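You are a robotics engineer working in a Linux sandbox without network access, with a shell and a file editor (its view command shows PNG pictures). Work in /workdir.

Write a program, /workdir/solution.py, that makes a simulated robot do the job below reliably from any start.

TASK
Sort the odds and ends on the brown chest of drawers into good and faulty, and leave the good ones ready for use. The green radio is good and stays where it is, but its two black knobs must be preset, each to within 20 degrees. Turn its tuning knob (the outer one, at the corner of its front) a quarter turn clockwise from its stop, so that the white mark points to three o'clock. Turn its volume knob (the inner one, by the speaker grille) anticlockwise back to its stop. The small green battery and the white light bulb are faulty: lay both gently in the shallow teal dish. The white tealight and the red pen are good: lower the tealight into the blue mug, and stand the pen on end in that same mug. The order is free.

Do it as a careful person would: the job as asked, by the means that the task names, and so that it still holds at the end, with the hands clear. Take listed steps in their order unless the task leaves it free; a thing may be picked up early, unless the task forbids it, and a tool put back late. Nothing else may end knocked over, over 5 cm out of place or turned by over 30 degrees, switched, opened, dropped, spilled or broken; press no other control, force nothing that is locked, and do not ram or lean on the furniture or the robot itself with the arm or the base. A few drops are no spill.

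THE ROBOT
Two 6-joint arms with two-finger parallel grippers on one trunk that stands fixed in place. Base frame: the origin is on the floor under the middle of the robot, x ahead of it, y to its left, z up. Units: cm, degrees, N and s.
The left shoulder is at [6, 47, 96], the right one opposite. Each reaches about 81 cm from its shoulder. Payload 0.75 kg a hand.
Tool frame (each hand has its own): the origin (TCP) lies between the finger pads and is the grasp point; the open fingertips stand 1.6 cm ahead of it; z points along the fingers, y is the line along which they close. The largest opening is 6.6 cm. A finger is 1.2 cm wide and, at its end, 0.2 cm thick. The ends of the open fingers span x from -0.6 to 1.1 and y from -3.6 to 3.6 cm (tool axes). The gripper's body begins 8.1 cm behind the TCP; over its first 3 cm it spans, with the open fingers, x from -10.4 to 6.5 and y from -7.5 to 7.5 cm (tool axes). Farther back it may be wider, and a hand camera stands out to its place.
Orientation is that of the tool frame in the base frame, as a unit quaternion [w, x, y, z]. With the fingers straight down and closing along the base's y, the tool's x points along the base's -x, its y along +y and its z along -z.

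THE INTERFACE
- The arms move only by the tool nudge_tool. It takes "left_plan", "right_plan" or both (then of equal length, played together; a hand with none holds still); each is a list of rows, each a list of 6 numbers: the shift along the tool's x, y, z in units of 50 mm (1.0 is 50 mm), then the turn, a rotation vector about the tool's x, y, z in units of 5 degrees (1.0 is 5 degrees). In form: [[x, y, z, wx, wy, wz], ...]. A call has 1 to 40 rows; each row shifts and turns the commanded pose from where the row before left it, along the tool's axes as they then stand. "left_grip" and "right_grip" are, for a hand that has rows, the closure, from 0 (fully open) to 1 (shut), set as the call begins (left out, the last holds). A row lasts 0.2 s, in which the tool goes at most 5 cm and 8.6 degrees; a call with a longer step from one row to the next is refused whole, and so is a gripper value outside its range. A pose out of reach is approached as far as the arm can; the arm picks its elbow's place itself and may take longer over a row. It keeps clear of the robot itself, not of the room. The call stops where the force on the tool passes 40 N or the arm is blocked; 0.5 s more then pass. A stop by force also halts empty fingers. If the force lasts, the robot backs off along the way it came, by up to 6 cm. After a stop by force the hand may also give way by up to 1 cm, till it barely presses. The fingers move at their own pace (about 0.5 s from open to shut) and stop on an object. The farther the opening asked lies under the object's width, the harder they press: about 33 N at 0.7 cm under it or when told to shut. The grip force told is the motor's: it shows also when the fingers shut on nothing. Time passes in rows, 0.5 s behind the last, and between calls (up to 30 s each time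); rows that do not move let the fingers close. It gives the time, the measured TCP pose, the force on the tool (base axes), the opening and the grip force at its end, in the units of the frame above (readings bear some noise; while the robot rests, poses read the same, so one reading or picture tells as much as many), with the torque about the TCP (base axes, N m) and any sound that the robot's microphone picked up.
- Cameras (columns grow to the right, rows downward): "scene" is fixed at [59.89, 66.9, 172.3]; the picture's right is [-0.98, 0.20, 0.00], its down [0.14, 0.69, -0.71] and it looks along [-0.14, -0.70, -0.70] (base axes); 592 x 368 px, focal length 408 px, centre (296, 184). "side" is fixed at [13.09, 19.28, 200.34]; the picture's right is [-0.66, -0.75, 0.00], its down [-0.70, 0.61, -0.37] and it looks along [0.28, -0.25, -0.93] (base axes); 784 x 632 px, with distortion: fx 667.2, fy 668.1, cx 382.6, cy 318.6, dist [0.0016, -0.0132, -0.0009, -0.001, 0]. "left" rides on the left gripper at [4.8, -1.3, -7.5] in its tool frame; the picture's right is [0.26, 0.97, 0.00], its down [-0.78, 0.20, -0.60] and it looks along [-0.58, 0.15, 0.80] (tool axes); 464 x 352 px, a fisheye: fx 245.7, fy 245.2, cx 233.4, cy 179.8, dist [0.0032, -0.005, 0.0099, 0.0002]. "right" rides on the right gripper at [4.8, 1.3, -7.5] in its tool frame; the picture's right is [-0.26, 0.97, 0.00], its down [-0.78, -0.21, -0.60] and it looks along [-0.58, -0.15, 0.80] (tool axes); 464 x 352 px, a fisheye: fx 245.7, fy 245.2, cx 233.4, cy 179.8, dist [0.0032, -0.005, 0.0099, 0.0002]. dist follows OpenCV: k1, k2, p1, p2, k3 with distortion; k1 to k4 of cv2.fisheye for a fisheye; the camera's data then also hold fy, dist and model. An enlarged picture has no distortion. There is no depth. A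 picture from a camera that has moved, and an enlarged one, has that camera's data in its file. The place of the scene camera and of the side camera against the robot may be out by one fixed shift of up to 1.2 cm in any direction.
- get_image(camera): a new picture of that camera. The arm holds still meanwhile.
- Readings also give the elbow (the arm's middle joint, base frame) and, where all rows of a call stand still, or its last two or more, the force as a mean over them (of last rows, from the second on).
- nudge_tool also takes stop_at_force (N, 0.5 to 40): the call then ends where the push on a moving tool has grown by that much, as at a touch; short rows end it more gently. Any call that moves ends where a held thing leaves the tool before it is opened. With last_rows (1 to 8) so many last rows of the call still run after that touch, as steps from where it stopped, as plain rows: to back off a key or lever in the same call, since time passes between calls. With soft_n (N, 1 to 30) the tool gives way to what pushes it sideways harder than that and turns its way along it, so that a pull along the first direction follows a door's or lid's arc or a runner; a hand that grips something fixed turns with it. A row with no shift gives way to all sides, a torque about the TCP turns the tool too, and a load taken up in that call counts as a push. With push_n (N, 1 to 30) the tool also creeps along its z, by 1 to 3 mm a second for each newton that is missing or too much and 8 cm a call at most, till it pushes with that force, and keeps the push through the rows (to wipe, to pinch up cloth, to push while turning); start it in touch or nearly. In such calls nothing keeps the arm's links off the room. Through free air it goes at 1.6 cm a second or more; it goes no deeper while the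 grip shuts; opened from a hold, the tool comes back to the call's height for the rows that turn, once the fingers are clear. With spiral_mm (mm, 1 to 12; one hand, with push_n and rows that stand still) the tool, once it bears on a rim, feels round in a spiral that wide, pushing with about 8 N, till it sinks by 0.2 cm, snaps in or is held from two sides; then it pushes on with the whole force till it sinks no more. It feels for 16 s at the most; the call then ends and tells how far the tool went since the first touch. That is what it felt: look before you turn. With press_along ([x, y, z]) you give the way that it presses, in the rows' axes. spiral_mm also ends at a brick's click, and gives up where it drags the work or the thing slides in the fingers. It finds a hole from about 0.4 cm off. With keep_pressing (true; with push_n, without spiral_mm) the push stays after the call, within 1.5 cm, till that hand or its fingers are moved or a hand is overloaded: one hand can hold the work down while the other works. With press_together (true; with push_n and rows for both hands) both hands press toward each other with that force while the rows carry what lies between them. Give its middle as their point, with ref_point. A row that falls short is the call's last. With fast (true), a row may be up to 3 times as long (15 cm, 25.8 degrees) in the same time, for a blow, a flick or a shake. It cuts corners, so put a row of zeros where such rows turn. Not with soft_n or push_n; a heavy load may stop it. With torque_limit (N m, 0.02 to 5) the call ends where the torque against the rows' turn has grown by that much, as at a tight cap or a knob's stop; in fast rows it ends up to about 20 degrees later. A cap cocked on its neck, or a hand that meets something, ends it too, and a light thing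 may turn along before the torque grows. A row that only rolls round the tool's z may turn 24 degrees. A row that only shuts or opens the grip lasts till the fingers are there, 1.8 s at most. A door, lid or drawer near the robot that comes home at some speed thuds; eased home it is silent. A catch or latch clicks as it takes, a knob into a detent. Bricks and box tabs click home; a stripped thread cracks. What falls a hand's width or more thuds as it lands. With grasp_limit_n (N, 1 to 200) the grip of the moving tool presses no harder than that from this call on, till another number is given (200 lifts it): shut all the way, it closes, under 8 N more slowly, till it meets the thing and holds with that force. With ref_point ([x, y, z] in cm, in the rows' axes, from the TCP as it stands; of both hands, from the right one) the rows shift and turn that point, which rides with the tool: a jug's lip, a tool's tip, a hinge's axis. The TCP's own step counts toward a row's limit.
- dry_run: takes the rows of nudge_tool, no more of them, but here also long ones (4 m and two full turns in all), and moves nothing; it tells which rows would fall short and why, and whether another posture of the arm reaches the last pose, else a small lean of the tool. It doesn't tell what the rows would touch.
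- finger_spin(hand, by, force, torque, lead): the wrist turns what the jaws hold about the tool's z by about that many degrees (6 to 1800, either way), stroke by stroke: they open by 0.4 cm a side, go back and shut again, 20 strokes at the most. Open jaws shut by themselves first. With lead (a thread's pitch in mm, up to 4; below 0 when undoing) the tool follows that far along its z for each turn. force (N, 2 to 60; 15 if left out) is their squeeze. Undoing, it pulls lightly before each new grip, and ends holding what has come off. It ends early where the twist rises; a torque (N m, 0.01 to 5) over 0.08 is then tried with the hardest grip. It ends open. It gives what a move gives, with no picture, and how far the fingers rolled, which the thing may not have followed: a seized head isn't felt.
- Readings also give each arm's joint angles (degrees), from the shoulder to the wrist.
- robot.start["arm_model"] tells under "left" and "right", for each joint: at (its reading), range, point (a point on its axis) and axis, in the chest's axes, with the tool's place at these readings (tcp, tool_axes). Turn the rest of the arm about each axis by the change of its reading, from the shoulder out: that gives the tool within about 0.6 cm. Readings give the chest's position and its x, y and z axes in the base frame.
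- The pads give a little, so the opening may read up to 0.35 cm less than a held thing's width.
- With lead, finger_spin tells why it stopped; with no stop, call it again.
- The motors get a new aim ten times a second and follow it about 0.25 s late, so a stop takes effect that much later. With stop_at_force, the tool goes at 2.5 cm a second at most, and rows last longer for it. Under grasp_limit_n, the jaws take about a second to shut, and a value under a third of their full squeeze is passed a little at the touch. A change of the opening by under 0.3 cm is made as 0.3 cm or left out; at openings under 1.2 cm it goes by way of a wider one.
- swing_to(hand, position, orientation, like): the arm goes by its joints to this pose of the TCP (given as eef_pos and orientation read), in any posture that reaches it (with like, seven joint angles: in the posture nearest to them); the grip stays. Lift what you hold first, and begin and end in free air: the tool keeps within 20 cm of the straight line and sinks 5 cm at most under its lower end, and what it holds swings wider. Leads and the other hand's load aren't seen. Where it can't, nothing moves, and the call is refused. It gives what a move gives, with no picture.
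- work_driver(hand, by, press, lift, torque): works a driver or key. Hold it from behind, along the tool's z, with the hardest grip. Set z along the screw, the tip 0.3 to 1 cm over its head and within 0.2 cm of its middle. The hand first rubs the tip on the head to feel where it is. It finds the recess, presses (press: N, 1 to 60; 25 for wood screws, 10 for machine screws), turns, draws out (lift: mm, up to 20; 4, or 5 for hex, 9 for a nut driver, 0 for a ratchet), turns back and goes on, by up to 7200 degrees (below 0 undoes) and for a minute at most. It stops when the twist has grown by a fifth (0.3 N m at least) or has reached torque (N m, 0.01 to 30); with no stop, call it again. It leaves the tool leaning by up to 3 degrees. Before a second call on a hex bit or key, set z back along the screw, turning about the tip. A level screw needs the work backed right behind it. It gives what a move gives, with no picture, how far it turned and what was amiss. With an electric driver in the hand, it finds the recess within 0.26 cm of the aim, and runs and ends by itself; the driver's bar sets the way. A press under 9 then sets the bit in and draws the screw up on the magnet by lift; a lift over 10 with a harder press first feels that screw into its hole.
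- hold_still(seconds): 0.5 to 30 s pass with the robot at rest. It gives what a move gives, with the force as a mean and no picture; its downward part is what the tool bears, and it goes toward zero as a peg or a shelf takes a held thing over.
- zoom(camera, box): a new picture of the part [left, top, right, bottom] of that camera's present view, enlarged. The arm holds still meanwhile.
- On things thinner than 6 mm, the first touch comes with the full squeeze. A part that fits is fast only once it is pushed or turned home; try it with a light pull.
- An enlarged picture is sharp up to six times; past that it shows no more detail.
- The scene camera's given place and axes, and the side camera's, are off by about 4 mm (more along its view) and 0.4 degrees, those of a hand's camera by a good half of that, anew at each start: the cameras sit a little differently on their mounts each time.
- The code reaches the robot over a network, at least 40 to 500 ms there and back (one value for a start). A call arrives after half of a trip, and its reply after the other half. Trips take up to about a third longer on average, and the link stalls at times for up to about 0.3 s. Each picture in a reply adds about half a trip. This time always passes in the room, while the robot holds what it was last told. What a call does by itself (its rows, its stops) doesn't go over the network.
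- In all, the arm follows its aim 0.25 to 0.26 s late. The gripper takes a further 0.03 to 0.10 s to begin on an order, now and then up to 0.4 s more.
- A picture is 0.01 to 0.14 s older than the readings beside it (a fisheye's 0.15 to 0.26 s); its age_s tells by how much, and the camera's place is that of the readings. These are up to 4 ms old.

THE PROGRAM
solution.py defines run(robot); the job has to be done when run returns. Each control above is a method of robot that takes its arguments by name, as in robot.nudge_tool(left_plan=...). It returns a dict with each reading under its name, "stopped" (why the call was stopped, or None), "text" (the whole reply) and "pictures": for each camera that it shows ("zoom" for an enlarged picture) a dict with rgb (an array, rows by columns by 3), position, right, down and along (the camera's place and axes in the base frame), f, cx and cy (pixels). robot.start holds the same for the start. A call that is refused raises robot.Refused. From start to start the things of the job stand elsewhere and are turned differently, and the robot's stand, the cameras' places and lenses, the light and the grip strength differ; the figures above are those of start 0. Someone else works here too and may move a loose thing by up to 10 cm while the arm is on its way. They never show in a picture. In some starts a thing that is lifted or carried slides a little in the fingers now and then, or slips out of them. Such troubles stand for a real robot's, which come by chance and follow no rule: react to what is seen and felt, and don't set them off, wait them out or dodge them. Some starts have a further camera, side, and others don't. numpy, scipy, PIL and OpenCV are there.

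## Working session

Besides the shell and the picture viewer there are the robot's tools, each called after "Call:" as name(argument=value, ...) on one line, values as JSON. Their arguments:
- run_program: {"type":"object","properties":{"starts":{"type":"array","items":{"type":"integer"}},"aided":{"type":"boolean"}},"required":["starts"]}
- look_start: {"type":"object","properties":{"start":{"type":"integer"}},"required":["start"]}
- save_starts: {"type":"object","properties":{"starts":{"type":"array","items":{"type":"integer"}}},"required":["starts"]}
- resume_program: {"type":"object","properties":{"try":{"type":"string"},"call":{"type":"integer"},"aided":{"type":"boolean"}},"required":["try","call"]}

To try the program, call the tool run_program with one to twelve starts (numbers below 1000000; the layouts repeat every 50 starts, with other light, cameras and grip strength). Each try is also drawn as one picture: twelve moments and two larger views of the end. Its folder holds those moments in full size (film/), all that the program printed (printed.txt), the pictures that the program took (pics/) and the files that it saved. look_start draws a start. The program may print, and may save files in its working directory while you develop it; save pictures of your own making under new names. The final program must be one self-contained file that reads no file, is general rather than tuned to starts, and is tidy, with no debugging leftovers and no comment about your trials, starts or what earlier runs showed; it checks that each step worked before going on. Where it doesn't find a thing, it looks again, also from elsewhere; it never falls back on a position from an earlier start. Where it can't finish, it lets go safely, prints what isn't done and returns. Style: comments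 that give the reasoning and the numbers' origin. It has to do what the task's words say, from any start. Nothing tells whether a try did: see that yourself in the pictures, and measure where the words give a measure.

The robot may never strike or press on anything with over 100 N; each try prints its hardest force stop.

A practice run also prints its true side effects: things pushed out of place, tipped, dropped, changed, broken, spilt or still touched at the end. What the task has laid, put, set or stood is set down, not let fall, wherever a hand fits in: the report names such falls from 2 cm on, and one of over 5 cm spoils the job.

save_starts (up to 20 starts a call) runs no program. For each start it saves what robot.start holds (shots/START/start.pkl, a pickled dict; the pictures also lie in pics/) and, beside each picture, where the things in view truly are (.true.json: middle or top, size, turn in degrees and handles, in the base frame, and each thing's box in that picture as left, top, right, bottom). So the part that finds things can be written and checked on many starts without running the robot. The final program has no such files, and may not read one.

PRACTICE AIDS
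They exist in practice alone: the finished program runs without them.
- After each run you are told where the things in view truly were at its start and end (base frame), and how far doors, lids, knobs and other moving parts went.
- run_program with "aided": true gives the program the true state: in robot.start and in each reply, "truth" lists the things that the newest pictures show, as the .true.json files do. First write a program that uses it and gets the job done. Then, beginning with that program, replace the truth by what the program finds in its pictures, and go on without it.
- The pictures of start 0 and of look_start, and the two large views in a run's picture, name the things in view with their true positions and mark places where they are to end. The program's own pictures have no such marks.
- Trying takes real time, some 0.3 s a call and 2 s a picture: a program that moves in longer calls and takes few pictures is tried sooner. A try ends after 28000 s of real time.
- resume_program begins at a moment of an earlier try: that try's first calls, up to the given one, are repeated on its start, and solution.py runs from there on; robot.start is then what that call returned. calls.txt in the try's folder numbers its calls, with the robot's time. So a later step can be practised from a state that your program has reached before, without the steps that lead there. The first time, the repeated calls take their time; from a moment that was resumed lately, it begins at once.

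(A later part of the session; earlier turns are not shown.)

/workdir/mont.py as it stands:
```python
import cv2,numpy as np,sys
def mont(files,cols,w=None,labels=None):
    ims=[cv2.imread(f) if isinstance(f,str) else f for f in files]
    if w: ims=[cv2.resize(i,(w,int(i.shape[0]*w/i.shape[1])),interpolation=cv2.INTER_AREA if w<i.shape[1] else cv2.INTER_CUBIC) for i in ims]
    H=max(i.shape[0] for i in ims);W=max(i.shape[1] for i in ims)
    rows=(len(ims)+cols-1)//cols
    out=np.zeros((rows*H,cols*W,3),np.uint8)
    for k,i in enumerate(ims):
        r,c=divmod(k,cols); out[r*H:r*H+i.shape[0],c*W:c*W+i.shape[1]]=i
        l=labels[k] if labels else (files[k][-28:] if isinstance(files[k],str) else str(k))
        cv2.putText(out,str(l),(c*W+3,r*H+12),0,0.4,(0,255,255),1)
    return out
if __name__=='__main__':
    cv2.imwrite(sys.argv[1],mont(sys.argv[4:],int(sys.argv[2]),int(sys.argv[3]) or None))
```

```bash
cd /workdir && cat src/f_arm.py src/g_plan.py
```

```text
# ---------------------------------------------------------------- moving an arm

class Trouble(Exception):
    """A step didn't work; the job looks again and starts that part anew."""


# The joints stick, so each comes to rest short of its command by this much
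# (degrees), whichever way it went. Taken a little under the measured values,
# so that a correction doesn't overshoot. The shoulder's grows with its load.
STICTION = np.array([0.12, 1.2, 0.45, 0.2, 0.2, 0.2])
SHOULDER_STICTION_PER_CM = 0.022    # of reach beyond 55 cm


def read_pose(reply, hand):
    w, *axis = reply[hand + "_orientation"]
    turn = unit(np.array(axis)) * 2 * np.degrees(np.arctan2(length(axis), w))
    return frame(reply[hand + "_eef_pos"], rot(turn))


class Arm:
    """One arm: moves to true poses by commanding ahead of the joints' lag."""

    def __init__(self, robot, world, hand):
        self.robot, self.world, self.hand = robot, world, hand
        self.command = read_pose(robot.start, hand)
        self.joints = inverse(hand, self.command)
        self.width = robot.start[hand + "_width"]
        self.way = np.zeros(6)      # how each joint last went: -1 or 1
        self.sag = np.zeros(6)      # the lag that is the same either way
        self.held = None            # name of the thing in the hand
        self.grip = None            # its pose in tool axes
        self.given_mount = invert(self.command) @ camera_pose(robot.start["pictures"][hand])
        self.mount = self.given_mount
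        self.mount_covariance = np.diag(np.square([0.23] * 3 + [0.23] * 3))

    @property
    def pose(self):
        return self.world.tool(self.hand, self.joints)

    def hull(self, width=None):
        load = apply(self.grip, SKINS[self.held]) if self.held else ()
        return hull(self.width if width is None else width, load)

    def lag(self, joints, way):
        """How far the joints will rest from their command."""
        reach = length((origin(forward(self.hand, joints)) - SHOULDERS[self.hand])[:2])
        load = np.eye(6)[1] * SHOULDER_STICTION_PER_CM * (reach - 55)
        return self.sag + load - way * (STICTION + load)

    def follow(self, path, free=True, **options):
        """Run through these joint angles, a row or so for each.

        The lag is learnt only from free moves, not where the tool bears on something.
        """
        start, furthest, commands = self.joints, self.joints, [self.command]
        for joints in path:
            turned = (joints - furthest) * self.way <= 0
            turned &= np.abs(joints - furthest) > 0.12      # about a millimetre
            self.way = np.where(turned, np.sign(joints - furthest), self.way)
            furthest = np.where((joints - furthest) * self.way > 0, joints, furthest)
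            commands += line(commands[-1], forward(self.hand, joints - self.lag(joints, self.way)), 2.7)
        commands.append(commands[-1])
        for first in range(0, len(commands) - 1, 40):
            stopped = self.send(commands[first:first + 41], **options)
            if stopped:
                break
        if self.held and self.width < GRIPS[self.held].widths[0]:
            raise Trouble(f"the {self.held} slipped out of the hand")
        if stopped:
            raise Trouble(f"the {self.hand} arm was stopped: {stopped}")
        if free:
            moved = (self.joints - start) * self.way > 0.2
            excess = self.joints - inverse(self.hand, self.command) - self.lag(self.joints, self.way)
            # A joint that hasn't moved tells only that it needs a harder push.
            self.sag += np.where(moved | (excess * self.way < 0), np.clip(excess, -2, 2), 0)

    def send(self, commands, grip=None, **options):
        """One call of nudge_tool along these commanded poses; returns why it was stopped."""
        steps = [invert(before) @ after for before, after in zip(commands, commands[1:])]
        options[self.hand + "_plan"] = [
            (np.concatenate([origin(step), rotvec(step[:3, :3])]) / 5).tolist() for step in steps]
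        if grip is not None:
            options[self.hand + "_grip"] = float(np.clip(1 - grip / OPEN, 0, 1))
        reply = self.robot.nudge_tool(**options)
        read = read_pose(reply, self.hand)
        self.joints, self.width = inverse(self.hand, read), reply[self.hand + "_width"]
        self.command = commands[-1]
        if reply["stopped"]:        # the command then lies as far along as the tool got
            self.command = min((pose for pair in zip(commands, commands[1:]) for pose in line(*pair, 0.2)),
                               key=lambda pose: length(difference(pose, read) * [1, 1, 1, 0.2, 0.2, 0.2]))
        return reply["stopped"]

    def straight(self, goal, step=0.8, **options):
        """Move the tool along a straight line, step cm a row."""
        path = [self.world.joints(self.hand, pose) for pose in line(self.pose, goal, step)]
        if np.abs(np.diff([self.joints] + path, axis=0)).max() > 30:
            raise Trouble("the wrist would have to flip")
        self.follow(path, **options)

    def settle(self, goal, tolerance=0.15, step=0.8, **options):
        """Move straight to a pose and correct until the fingertips are there."""
        self.straight(goal, step, **options)
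        for _ in range(3):
            if length(apply(self.pose, PAD_TIP) - apply(goal, PAD_TIP)) < tolerance:
                break
            self.straight(goal, step)

    def set_opening(self, width, force=200):
        """Open or shut the fingers where they are; 200 N lifts the limit on the squeeze."""
        for _ in range(3):      # under a limit the jaws can take longer than one call
            before = self.width
            self.send([self.command] * 4, grip=width, grasp_limit_n=force)
            if abs(self.width - before) < 0.05 or abs(self.width - width) < 0.15:
                break

    def view(self, picture):
        """The hand camera's picture with the fingers and their load blanked out."""
        view = View(picture)
        self.joints = view.joints = inverse(self.hand, view.given @ invert(self.given_mount))
        view.pose = self.mount
        if self.width > OPEN - 0.1:
            self.calibrate_mount(view)
        view.pose = view.mount = self.mount
        for side in (1, -1):
            view.cover(finger(side, self.width, (0, 4, 9)))
        if self.held:
            view.cover(apply(self.grip, SKINS[self.held]))
        return view

    def calibrate_mount(self, view):
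        """Correct the camera's place on the hand by where it sees the fingers."""
        parts = [(finger(side, OPEN, (0, 4)), "dark", 60) for side in (1, -1)]
        spread = self.mount_covariance + np.diag(np.square([0.02] * 6))
        start = snap(view, parts, np.eye(4), spread, 2.5 * np.sqrt(spread[0, 0]))[1]
        fit = fit_outline(view, parts, np.eye(4), spread, start, lambda points: points[:, 2] < -2)
        if fit.match > 0.6 and fit.surprise < 22:
            self.mount, self.mount_covariance = invert(fit.pose) @ self.mount, fit.covariance


# -------------------------------------------------------------------- planning

# opening: of the fingers on the way down; force: the squeeze; widths: what the
# opening may read with the thing in it (the pads give up to 0.35 cm); above:
# how far back from the grasp the fingertips are clear of the thing's top.
Grip = namedtuple("Grip", "opening force widths above")

GRIPS = {
    "battery": Grip(3.4, 22, (0.9, 1.8), 2.0),
    "bulb": Grip(OPEN, 18, (5.0, 6.3), 4.4),
    "tealight": Grip(6.0, 18, (3.2, 4.1), 2.0),
    "pen": Grip(3.0, 30, (0.55, 1.6), 1.9),
}
HOVER = 5.0     # the first close look is taken this much farther back


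class Room:
    """The known things as obstacles, frozen for one round of planning."""

    def __init__(self, world, without=()):
        self.world = world
        self.solids = [(SOLIDS[name], world.pose(name)) for name in world.known - set(without)]
        if "radio" in world.known:
            self.solids.append(([WALL, NEXT_DOOR], frame(world.place("radio"))))

    def clearance(self, pose, shape, table=False):
        """Room to spare round the hand. Unless table, the fingers and load may rest on it."""
        points, rooms = apply(pose, shape[0]), shape[1]
        distance = np.where(table | (rooms > 0.55), points[:, 2] - TABLE, np.inf)
        for solids, place in self.solids:
            distance = np.minimum(distance, solid_distance(solids, place, points))
        return np.min(distance - rooms)

    def cost(self, hand, poses, shape):
        """Strain and tightness of the worst of these poses; infinite if one can't be had."""
        cost = max(strain(self.world.joints(hand, pose)) for pose in poses)
        if cost < np.inf:
            spare = min(self.clearance(pose, shape) for pose in poses)
            cost += 3 * max(1 - spare, 0) ** 2 if spare > 0 else np.inf
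        return cost

    def route(self, arm, goal):
        """Joint angles that lead from where the arm is to the goal pose, clear of everything.

        The joints go evenly from start to end, which keeps the wrist within
        its range, while the hand is lifted over what is in the way. A load is
        kept low, so that it comes to no harm if it slips.
        """
        hand, shape = arm.hand, arm.hull()
        start, end = arm.joints, self.world.joints(hand, goal)
        count = 2 + int(np.max(np.abs(end - start) / [2, 2.2, 2.5, 6, 5, 7]) * (1.4 if arm.held else 1))
        steps, margin = np.arange(count + 1), 1.6 if arm.held else 3.0
        share = (1 - np.cos(np.pi * steps / count)) / 4 + steps / count / 2     # gentle at both ends

        def spare(joints):
            return self.clearance(self.world.tool(hand, joints), shape, table=True)

        def bent(joints, lift, pull):
            wrist = wrist_of(forward(hand, joints)) - SHOULDERS[hand] + lift * UP
            radius = min(length(wrist[:2]) - pull, np.sqrt(59.4 ** 2 - wrist[2] ** 2))
            wrist[:2] = unit(wrist[:2]) * radius
            return np.concatenate([reach_to(hand, wrist + SHOULDERS[hand]), joints[3:]])

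        # Near the ends there may be less room than the margin.
        wanted = np.minimum(margin, np.minimum(spare(start) + 0.3 * steps, spare(end) + 0.3 * steps[::-1]))
        base = start + share[:, None] * (end - start)
        for pull in (0, 6, 12, 20):     # bow toward the shoulder if the way is barred
            pulls, lifts = pull * np.sin(np.pi * steps / count), np.zeros(count + 1)
            for k in steps[1:-1]:
                lifts[k] = next((lift for lift in np.arange(-9.0 if arm.held else 0.0, 26, 1.0)
                                 if spare(bent(base[k], lift, pulls[k])) >= wanted[k]), 26)
            lifts = np.max(lifts - 1.2 * np.abs(steps[:, None] - steps), axis=1)
            path = ([bent(start, lift, 0) for lift in np.arange(1, lifts[0], 1.2)]
                    + [bent(*point) for point in zip(base, lifts, pulls)]
                    + [bent(end, lift, 0) for lift in np.arange(1, lifts[-1], 1.2)[::-1]] + [end])
            if min(map(spare, path)) > min(wanted.min(), 1.0) - 0.3:
                return path
        raise Trouble("no clear way for the hand")


def seat(point, axes, width, lowest):
    """Tool pose with the pads' middle line through point and the fingertips down to lowest."""
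    pose = frame(point - axes @ PAD_TIP, axes)
    height = apply(pose, fingers(width, [0]))[:, 2].min()
    return backed(pose, (height - lowest) / axes[2, 2])


def grasps(name):
    """Ways to take a thing, as (cost, tool pose in the thing's axes)."""
    opening = GRIPS[name].opening
    if name == "tealight":      # by the upper half of its wall, so that it hangs low
        for turn, lean, roll in product(range(0, 360, 15), range(-30, 41, 10), (-10, 0, 10)):
            yield ((lean / 22) ** 2 + (roll / 8) ** 2,
                   seat(UP * 1.0, aim(turn, lean, roll), 2 * TEALIGHT_R, 0.3))
    elif name == "bulb":        # across the globe where it is widest, the tips 1.2 cm past it
        centre = UP * GLOBE_R - 0.4 * BULB_AXIS
        for turn, skew, lean, roll in product((0, 180), (-15, 0, 15), range(-36, 37, 12), range(-24, 25, 12)):
            axes = aim(turn + skew, lean, roll)
            yield ((lean / 30) ** 2 + (roll / 25) ** 2 + (skew / 14) ** 2,
                   frame(centre - axes @ (PAD_TIP - [0, 0, 1.2]), axes))
    elif name == "battery":     # a skew one turns square as the fingers close
        for turn, skew, lean, roll in product((0, 180), (-18, 0, 18), range(-40, 41, 10), range(-18, 19, 6)):
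            yield ((lean / 35) ** 2 + (roll / 11) ** 2 + (skew / 15) ** 2,
                   seat(UP * BATTERY_R, aim(turn + skew, lean, roll), opening, 0))
    else:
        # Pen: 11 cm from the end it will stand on, as the mug is 8.8 deep. The
        # fingers lean toward that end, so they slant down once it is upright.
        for foot, span, flip, lean, roll in product((PEN_TIP, PEN_BUTTON), (10.3, 11, 11.8), (0, 180),
                                                    range(20, 56, 7), (-10, -5, 0, 5, 10)):
            axes = aim(0 if foot > 0 else 180, lean, roll) @ rot_z(flip)
            point = np.array([foot - np.sign(foot) * span, 0, PEN_R])
            yield (((lean - 36) / 16) ** 2 + (roll / 6) ** 2 + abs(span - 11) / 3 + 0.3 * (foot < 0),
                   seat(point, axes, opening, 0))


def resting_places(world, name, grip):
    """Where a thing held so may be set down, as (cost, its pose, height to come down from)."""
    turns = range(0, 360, 15)
    if name in ("battery", "bulb"):
        floor = world.place("dish") + DISH_FLOOR * UP
        if name == "battery":   # along the dish's side, to leave the middle for the bulb
            for turn, side in product(turns, (-3.9, -3.0, 3.0, 3.9)):
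                yield (3.9 - abs(side), frame(floor + side * heading(turn + 90), rot_z(turn)), 3.6)
        else:
            for turn, side in product(turns, (-1.6, -0.8, 0, 0.8, 1.6)):
                place = floor - BULB_MIDDLE * heading(turn) + side * heading(turn + 90)
                yield (abs(side) / 4, frame(place, rot_z(turn)), 3.6)
    elif name == "tealight":
        depth, offset = deepest_in_mug(grip)
        for turn in turns:
            place = world.place("mug") + (MUG_H - depth) * UP + rot_z(turn) @ offset
            yield (0, frame(place, rot_z(turn)), depth + 1.8)
    else:
        foot = PEN_TIP if origin(invert(grip))[0] < 2 else PEN_BUTTON
        gap = world.gap_in_mug
        for turn, tilt in product(turns, (0, 8, 16)):
            # Tilted, it starts on the lean across the mug that it will take when let go.
            axes = rot(tilt * np.cross(unit(gap), UP)) @ rot_z(turn) @ rot_y(90 * np.sign(foot))
            place = world.place("mug") + gap + MUG_FLOOR * UP - axes @ (foot, 0, PEN_R)
            yield (abs(tilt - 8) / 20, frame(place, axes), MUG_H + 1.2)


def deepest_in_mug(grip):
    """How far under the rim the tealight's foot can go, and its offset from the middle.

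    The fingers widen toward their roots, so the rim stops them after 2 to 3 cm.
    """
    tool = invert(grip)
    points = apply(tool, fingers(2 * TEALIGHT_R, np.arange(0, 5, 0.1)))
    offset = tool[:3, 2] * [1, 1, 0] * 1.6
    wide = length((points + offset)[:, :2]) > MUG_BORE - 0.15
    return points[wide, 2].min(), offset


Placing = namedtuple("Placing", "cost tool drop")


def best_placing(room, hand, name, grip, places):
    """The easiest of these resting places for a thing held so."""
    shape = hull(GRIPS[name].widths[1] + 0.3, apply(grip, SKINS[name]))
    options = []
    for cost, pose, drop in places:
        tool = pose @ invert(grip)
        options.append((cost + strain(room.world.joints(hand, tool)), cost, tool, drop))
    best = Placing(np.inf, None, None)
    for least, cost, tool, drop in sorted(options, key=lambda option: option[0]):
        if least >= best.cost:
            break
        # The tealight's last 3 cm are fitted to the mug already.
        heights = (3, drop) if name == "tealight" else (0, drop / 2, drop)
        cost += room.cost(hand, [shifted(tool, height * UP) for height in heights], shape)
        if cost < best.cost:
            best = Placing(cost, tool, drop)
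    return best


Plan = namedtuple("Plan", "cost hand grasp")


def plan_transfer(world, name, places):
    """The best hand and grasp to take a thing to one of places(grip)."""
    room, thing, grip = Room(world, [name]), world.pose(name), GRIPS[name]
    shape, best = hull(grip.opening), Plan(np.inf, None, None)
    options = [(cost + strain(world.joints(hand, thing @ grasp)), cost, hand, grasp)
               for cost, grasp in grasps(name) for hand in HANDS]
    failures = dict.fromkeys(HANDS, 0)
    for least, cost, hand, grasp in sorted(options, key=lambda option: option[0]):
        if least >= best.cost - 0.25:
            break
        if failures[hand] > 60:     # this hand evidently can't get there
            continue
        way_in = [backed(thing @ grasp, back) for back in (0, grip.above, grip.above + HOVER)]
        cost += room.cost(hand, way_in + [shifted(thing @ grasp, 2.5 * UP)], shape)
        if cost < best.cost:
            cost += best_placing(room, hand, name, invert(grasp), places(invert(grasp))).cost
            failures[hand] += cost == np.inf
            if cost < best.cost:
                best = Plan(cost, hand, grasp)
    return best


def knob_pose(world, knob, pitch, turn):
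    """Tool pose that holds a knob, pitched down and then turned clockwise about its axis.

    The pads' middle line meets the axis 0.55 cm off the radio's front, which
    leaves the tips 0.3 cm clear of it and 1 cm of the knob between them.
    """
    axes = rot_x(turn) @ aim(0, 90 - pitch)
    return world.pose("radio") @ frame(KNOBS[knob] - [0.55, 0, 0] - axes @ PAD_TIP, axes)


KNOB_OPENING, KNOB_FORCE, KNOB_ABOVE = 3.9, 10, 2.6
Stroke = namedtuple("Stroke", "cost hand pitch first last")


def plan_stroke(world, knob, angle, busy):
    """The best hand, pitch and part of the circle for turning a knob by angle or part of it."""
    room, shape, best = Room(world), hull(KNOB_OPENING), Stroke(np.inf, None, None, None, None)
    turns = np.arange(-60, 61, 5)
    for hand, pitch in product(HANDS, (26, 32, 38, 44)):
        costs = []
        for turn in turns:
            pose = knob_pose(world, knob, pitch, turn)
            costs.append(room.cost(hand, [backed(pose, back) for back in (0.8, KNOB_ABOVE + 3)], shape))
        for part in (1, 0.66, 0.4):
            span = max(int(np.ceil(abs(angle) * part / 5)), 1)
            for k in range(len(turns) - span):
                cost = (max(costs[k:k + span + 1]) + ((pitch - 32) / 12) ** 2 + 4 * (1 - part)
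                        + (hand != busy) * 0.8 + abs(turns[k] + 2.5 * span) / 60)
                if cost < best.cost:
                    first = turns[k] if angle > 0 else turns[k + span]
                    best = Stroke(cost, hand, pitch, first, first + angle * part)
    return best
```

```bash
cd /workdir && cat dev.py tp1.py base0.py tv1.py tv4.py; ls runs; ls shots/0 shots/0/pics
```

```text
import pickle,glob,json,time,sys,os
from mont import mont
SRC=''.join(open(f).read() for f in sorted(glob.glob('/workdir/src/*.py')))
open('/tmp/all.py','w').write(SRC)
exec(compile(SRC,'/tmp/all.py','exec'))
np.set_printoptions(suppress=True,linewidth=200,precision=2)
from scipy.spatial.transform import Rotation as Rot
def rpose(r,h):
    q=r[h+'_orientation']; return frame(r[h+'_eef_pos'],Rot.from_quat([q[1],q[2],q[3],q[0]]).as_matrix())
def truths(lst):
    o={}
    for t in lst:
        n=t['name']
        if n=='mug' and 'top' in t: o['mug']=np.array([*t['top'][:2],t['yaw']]);continue
        if 'centre' not in t: continue
        c=np.array(t['centre']);y=t.get('yaw',0)
        if n=='tealight' or n=='coaster':o[n]=np.r_[c[:2],0]
        if n=='teal dish':o['dish']=np.r_[c[:2],0]
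        if n=='aa battery':o['battery']=np.r_[c[:2],y]
        if n=='pen':o['pen']=np.r_[(c-2.15*heading(y))[:2],y]
        if n=='light bulb':o['bulb']=np.r_[(c+2.32*heading(y))[:2],y]
        if n=='mug':o.setdefault('mug',np.r_[(c-1.85*heading(y))[:2],y])
        if 'tuning' in n:o['radio']=np.array([t['pivot'][0],t['pivot'][1]+9.9,0])
    return o
def shot_truth(s):
    return truths([t for f in glob.glob(f'/workdir/shots/{s}/pics/*.true.json') for t in json.load(open(f))['things']])
def overlay(view,w,seen,k=1.5):
    im=np.uint8(np.clip(cv2.merge(view.channels[::-1])*(0.6+.4*view.free[...,None]),0,255));im=cv2.resize(im,None,fx=k,fy=k,interpolation=cv2.INTER_CUBIC)
    for n in w.known:
        P=[r.pixels for r in view.rims(LOOKS[n].parts,w.pose(n))]
        if n=='mug':P.append(view.project(apply(w.pose(n),[[7.5,0,6],[6,0,8],[6,0,3.3]])))
        if n=='pen':P.append(view.project(apply(w.pose(n),[[PEN_TIP,0,.5],[PEN_TIP-.3,0,.5]])))
        for u in np.concatenate(P):
            if abs(u).max()<5000: cv2.circle(im,tuple(np.int32((u+.5)*k)),1,(0,255,255) if n in seen else (255,0,255),-1)
    return im
def mkview(pic,cam,mounts,width):
    v=View(pic)
    if cam in HANDS:
        v.mount=mounts[cam];tool=v.given@invert(v.mount);v.joints=inverse(cam,tool)
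        for s in(1,-1): v.cover(apply(tool,finger(s,width,(0,4,9))))
    return v
def errs(w,T):
    o=[]
    for n in LOOKS:
        if n not in w.known:o.append(n[:4]+' ---');continue
        if n not in T: continue
        e=np.r_[w.place(n)[:2],bearing(w.pose(n)[:,0])]-T[n];e[2]=wrap(e[2]) if n!='battery' else wrap(2*e[2])/2
        o.append('%s %.1f %.1f'%(n[:4],e[0],e[1])+(' %.0f'%e[2] if n in('radio','mug','bulb','pen','battery') else ''))
    return ' | '.join(o)
exec(open('dev.py').read())
def world_of(s):
    T=shot_truth(s);w=World()
    for n,t in T.items():
        w.mean[w.slots[n]]=t;w.known.add(n)
        if n=='mug':w.handle_votes[int(round(t[2]/10))%36]=1
    return w
def desc(w,n,p):
    if p.cost==np.inf:return n+' NONE'
    t=w.pose(n)@p.grasp;q=w.joints(p.hand,t);z=t[:3,2]
    return '%s %s %.1f lean %.0f roll %.0f q%s'%(n[:4],p.hand[0],p.cost,np.degrees(np.arccos(-z[2])),np.degrees(np.arcsin(t[2,1])),q[2:].round().astype(int))
if __name__=='__main__':
  for s in map(int,sys.argv[1:]):
    w=world_of(s);o=[];t0=time.time();w.gap_in_mug=2.4*heading(120)
    if len(w.known)<7:print(s,w.known);continue
    for n in('battery','bulb','tealight','k','pen'):
        if n=='k':
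            for k,a in(('tuning',45),('volume',-45)):
                st=plan_stroke(w,k,a,None);o.append('%s %s'%(k[:3],st.cost<99 and (round(float(st.cost),1),st.hand[0],st.pitch,int(st.first),int(st.last))))
            continue
        p=plan_transfer(w,n,lambda g:resting_places(w,n,g));o.append(desc(w,n,p))
        if n=='battery' and p.cost<99:
            pl=best_placing(Room(w,[n]),p.hand,n,invert(p.grasp),resting_places(w,n,invert(p.grasp)));w.put(n,pl.tool@invert(p.grasp))
        else:w.known.discard(n)
    print(s,'%.0fs'%(time.time()-t0),' | '.join(o),flush=True)
import numpy as np, pickle, time, cv2
from scipy.spatial.transform import Rotation as Rot
LOG=[]
DOWN=np.diag([-1.,1,-1])
def rot(v): return Rot.from_rotvec(v,degrees=True).as_matrix()
def rvec(R): return Rot.from_matrix(R).as_rotvec(degrees=True)
def pose(r,h):
    q=r[h+'_orientation']; return np.array(r[h+'_eef_pos']),Rot.from_quat([q[1],q[2],q[3],q[0]]).as_matrix()
def aim(az,lean,yaw):
    a=np.radians(az); return rot(lean*np.array([np.sin(a),-np.cos(a),0]))@rot([0,0,yaw])@DOWN
def rows(p0,R0,p1,R1,step=3,ang=7):
    rv=rvec(R0.T@R1)
    n=int(max(1,np.ceil(np.linalg.norm(p1-p0)/step),np.ceil(np.linalg.norm(rv)/ang)))
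    out=[];R=R0
    for k in range(n):
        out.append(list(R.T@(p1-p0)/n/5)+list(rv/n/5)); R=R@rot(rv/n)
    return [[float(x) for x in o] for o in out]
class X:
    def __init__(s,robot):
        s.robot=robot; s.r=robot.start; LOG.append(('start','',{},s.r)); s.cmd={h:pose(s.r,h) for h in('left','right')}
        s.truth={t['name']:t for t in s.r.get('truth',[]) if 'centre' in t}
        s.tops={t['name']:t for t in s.r.get('truth',[]) if 'top' in t}
    def call(s,name,tag='',**k):
        r=getattr(s.robot,name)(**k); LOG.append((name,tag,k,r))
        if 'left_eef_pos' in r: s.r=r
        return r
    def go(s,h,p,R=None,tag='',step=3,**k):
        p=np.array(p,float); R=s.cmd[h][1] if R is None else R
        if 'grip' in k: k[h+'_grip']=k.pop('grip')
        r=s.call('nudge_tool',tag,**{h+'_plan':rows(*s.cmd[h],p,R,step)},**k); s.cmd[h]=(p,R)
        s.show(h,tag)
        if r['stopped']: print('    STOP',r['stopped'],'|',[l for l in r['text'].split('\n') if not l.startswith(('left_','right_','chest','time'))])
        return r
    def show(s,h,tag):
        r=s.r;pm,Rm=pose(r,h);p,R=s.cmd[h]
        print(len(LOG)-1,tag,'at',np.round(pm,2),'err',np.round(pm-p,2),np.round(rvec(Rm@R.T),1),'F',r[h+'_ft_force'],'w',r[h+'_width'],r[h+'_grasp_force'],'t',r['time_s'])
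    def at(s,h): return pose(s.r,h)[0]
    def pic(s,c,tag=''): return s.call('get_image',tag,camera=c)
    def zoomat(s,cam,P,half,tag=''):
        pic=s.robot.start['pictures'][cam];d=np.array(P)-pic['position']; z=d@pic['along']
        u,v=pic['cx']+pic['f']*(d@pic['right'])/z, pic['cy']+pic['f']*(d@pic['down'])/z
        try: return s.call('zoom',tag,camera=cam,box=[int(u-half),int(v-half),int(u+half),int(v+half)])
        except s.robot.Refused as e: print('refused',e)
import sys
def run(robot):
    sys.stdout=open('debug.txt','w')
    try: main(X(robot))
    finally: pickle.dump(LOG,open('log.pkl','wb')); sys.stdout.flush(); sys.stdout=sys.__stdout__
exec(open('dev.py').read())
ims=[]
for s in map(int,sys.argv[2:] or range(20)):
    st=pickle.load(open(f'shots/{s}/start.pkl','rb'));T=shot_truth(s);w=World()
    mounts={h:invert(rpose(st,h))@camera_pose(st['pictures'][h]) for h in HANDS}
    for cam in sys.argv[1].split(','):
        t=time.time();v=mkview(st['pictures'][cam],cam,mounts,6.6);seen=w.absorb(cam,v)
        print(s,cam,len(seen),'%.1fs'%(time.time()-t),errs(w,T));ims.append(overlay(v,w,seen,1))
cv2.imwrite('v/a.png',mont(ims[:20],4,490))
exec(open('dev.py').read())
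O=pickle.load(open('poseerr.pkl','rb'));ims=[]
for s in map(int,sys.argv[1:]):
    L=pickle.load(open(f'runs/004_start{s}/log.pkl','rb'));st=L[0][3];T=shot_truth(s);w=World();cnt={h:0 for h in HANDS}
    mounts={h:invert(rpose(st,h))@camera_pose(st['pictures'][h]) for h in HANDS}
    seq=[(c,st['pictures'][c],0) for c in('scene',)]+[(a['camera'],r['pictures'][a['camera']],1) for n,tag,a,r in L if n=='get_image' and a['camera']!='side']
    for cam,pic,_ in seq:
        t=time.time();v=mkview(pic,cam,mounts,6.6);x=''
        if cam in HANDS:
            p,R,q,dp,dr,H,g=O[s,cam][cnt[cam]];cnt[cam]+=1;true=frame(p+dp,rot(dr)@R);before=difference(w.tool(cam,v.joints),true)
        seen=w.absorb(cam,v)
        if cam in HANDS: a=difference(w.tool(cam,v.joints),true);x='pre %.1f %.1f post %s %.1f'%(length(before[:3]),length(before[3:]),a[:3].round(1),length(a[3:]))
        print(s,cam,''.join(n[0].upper() if n in seen else '.' for n in LOOKS),x,errs(w,T));ims.append(overlay(v,w,seen,1))
cv2.imwrite('v/b.png',mont(ims[2::2][:16],4,490))
002_start0
003_start0
004_start1
004_start4
004_start7
005_start4
006_start4
shots/0:
pics
start.pkl

shots/0/pics:
000_left.json
000_left.png
000_left.true.json
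000_right.json
000_right.png
000_right.true.json
000_scene.json
000_scene.png
000_scene.true.json
000_side.json
000_side.png
000_side.true.json
```

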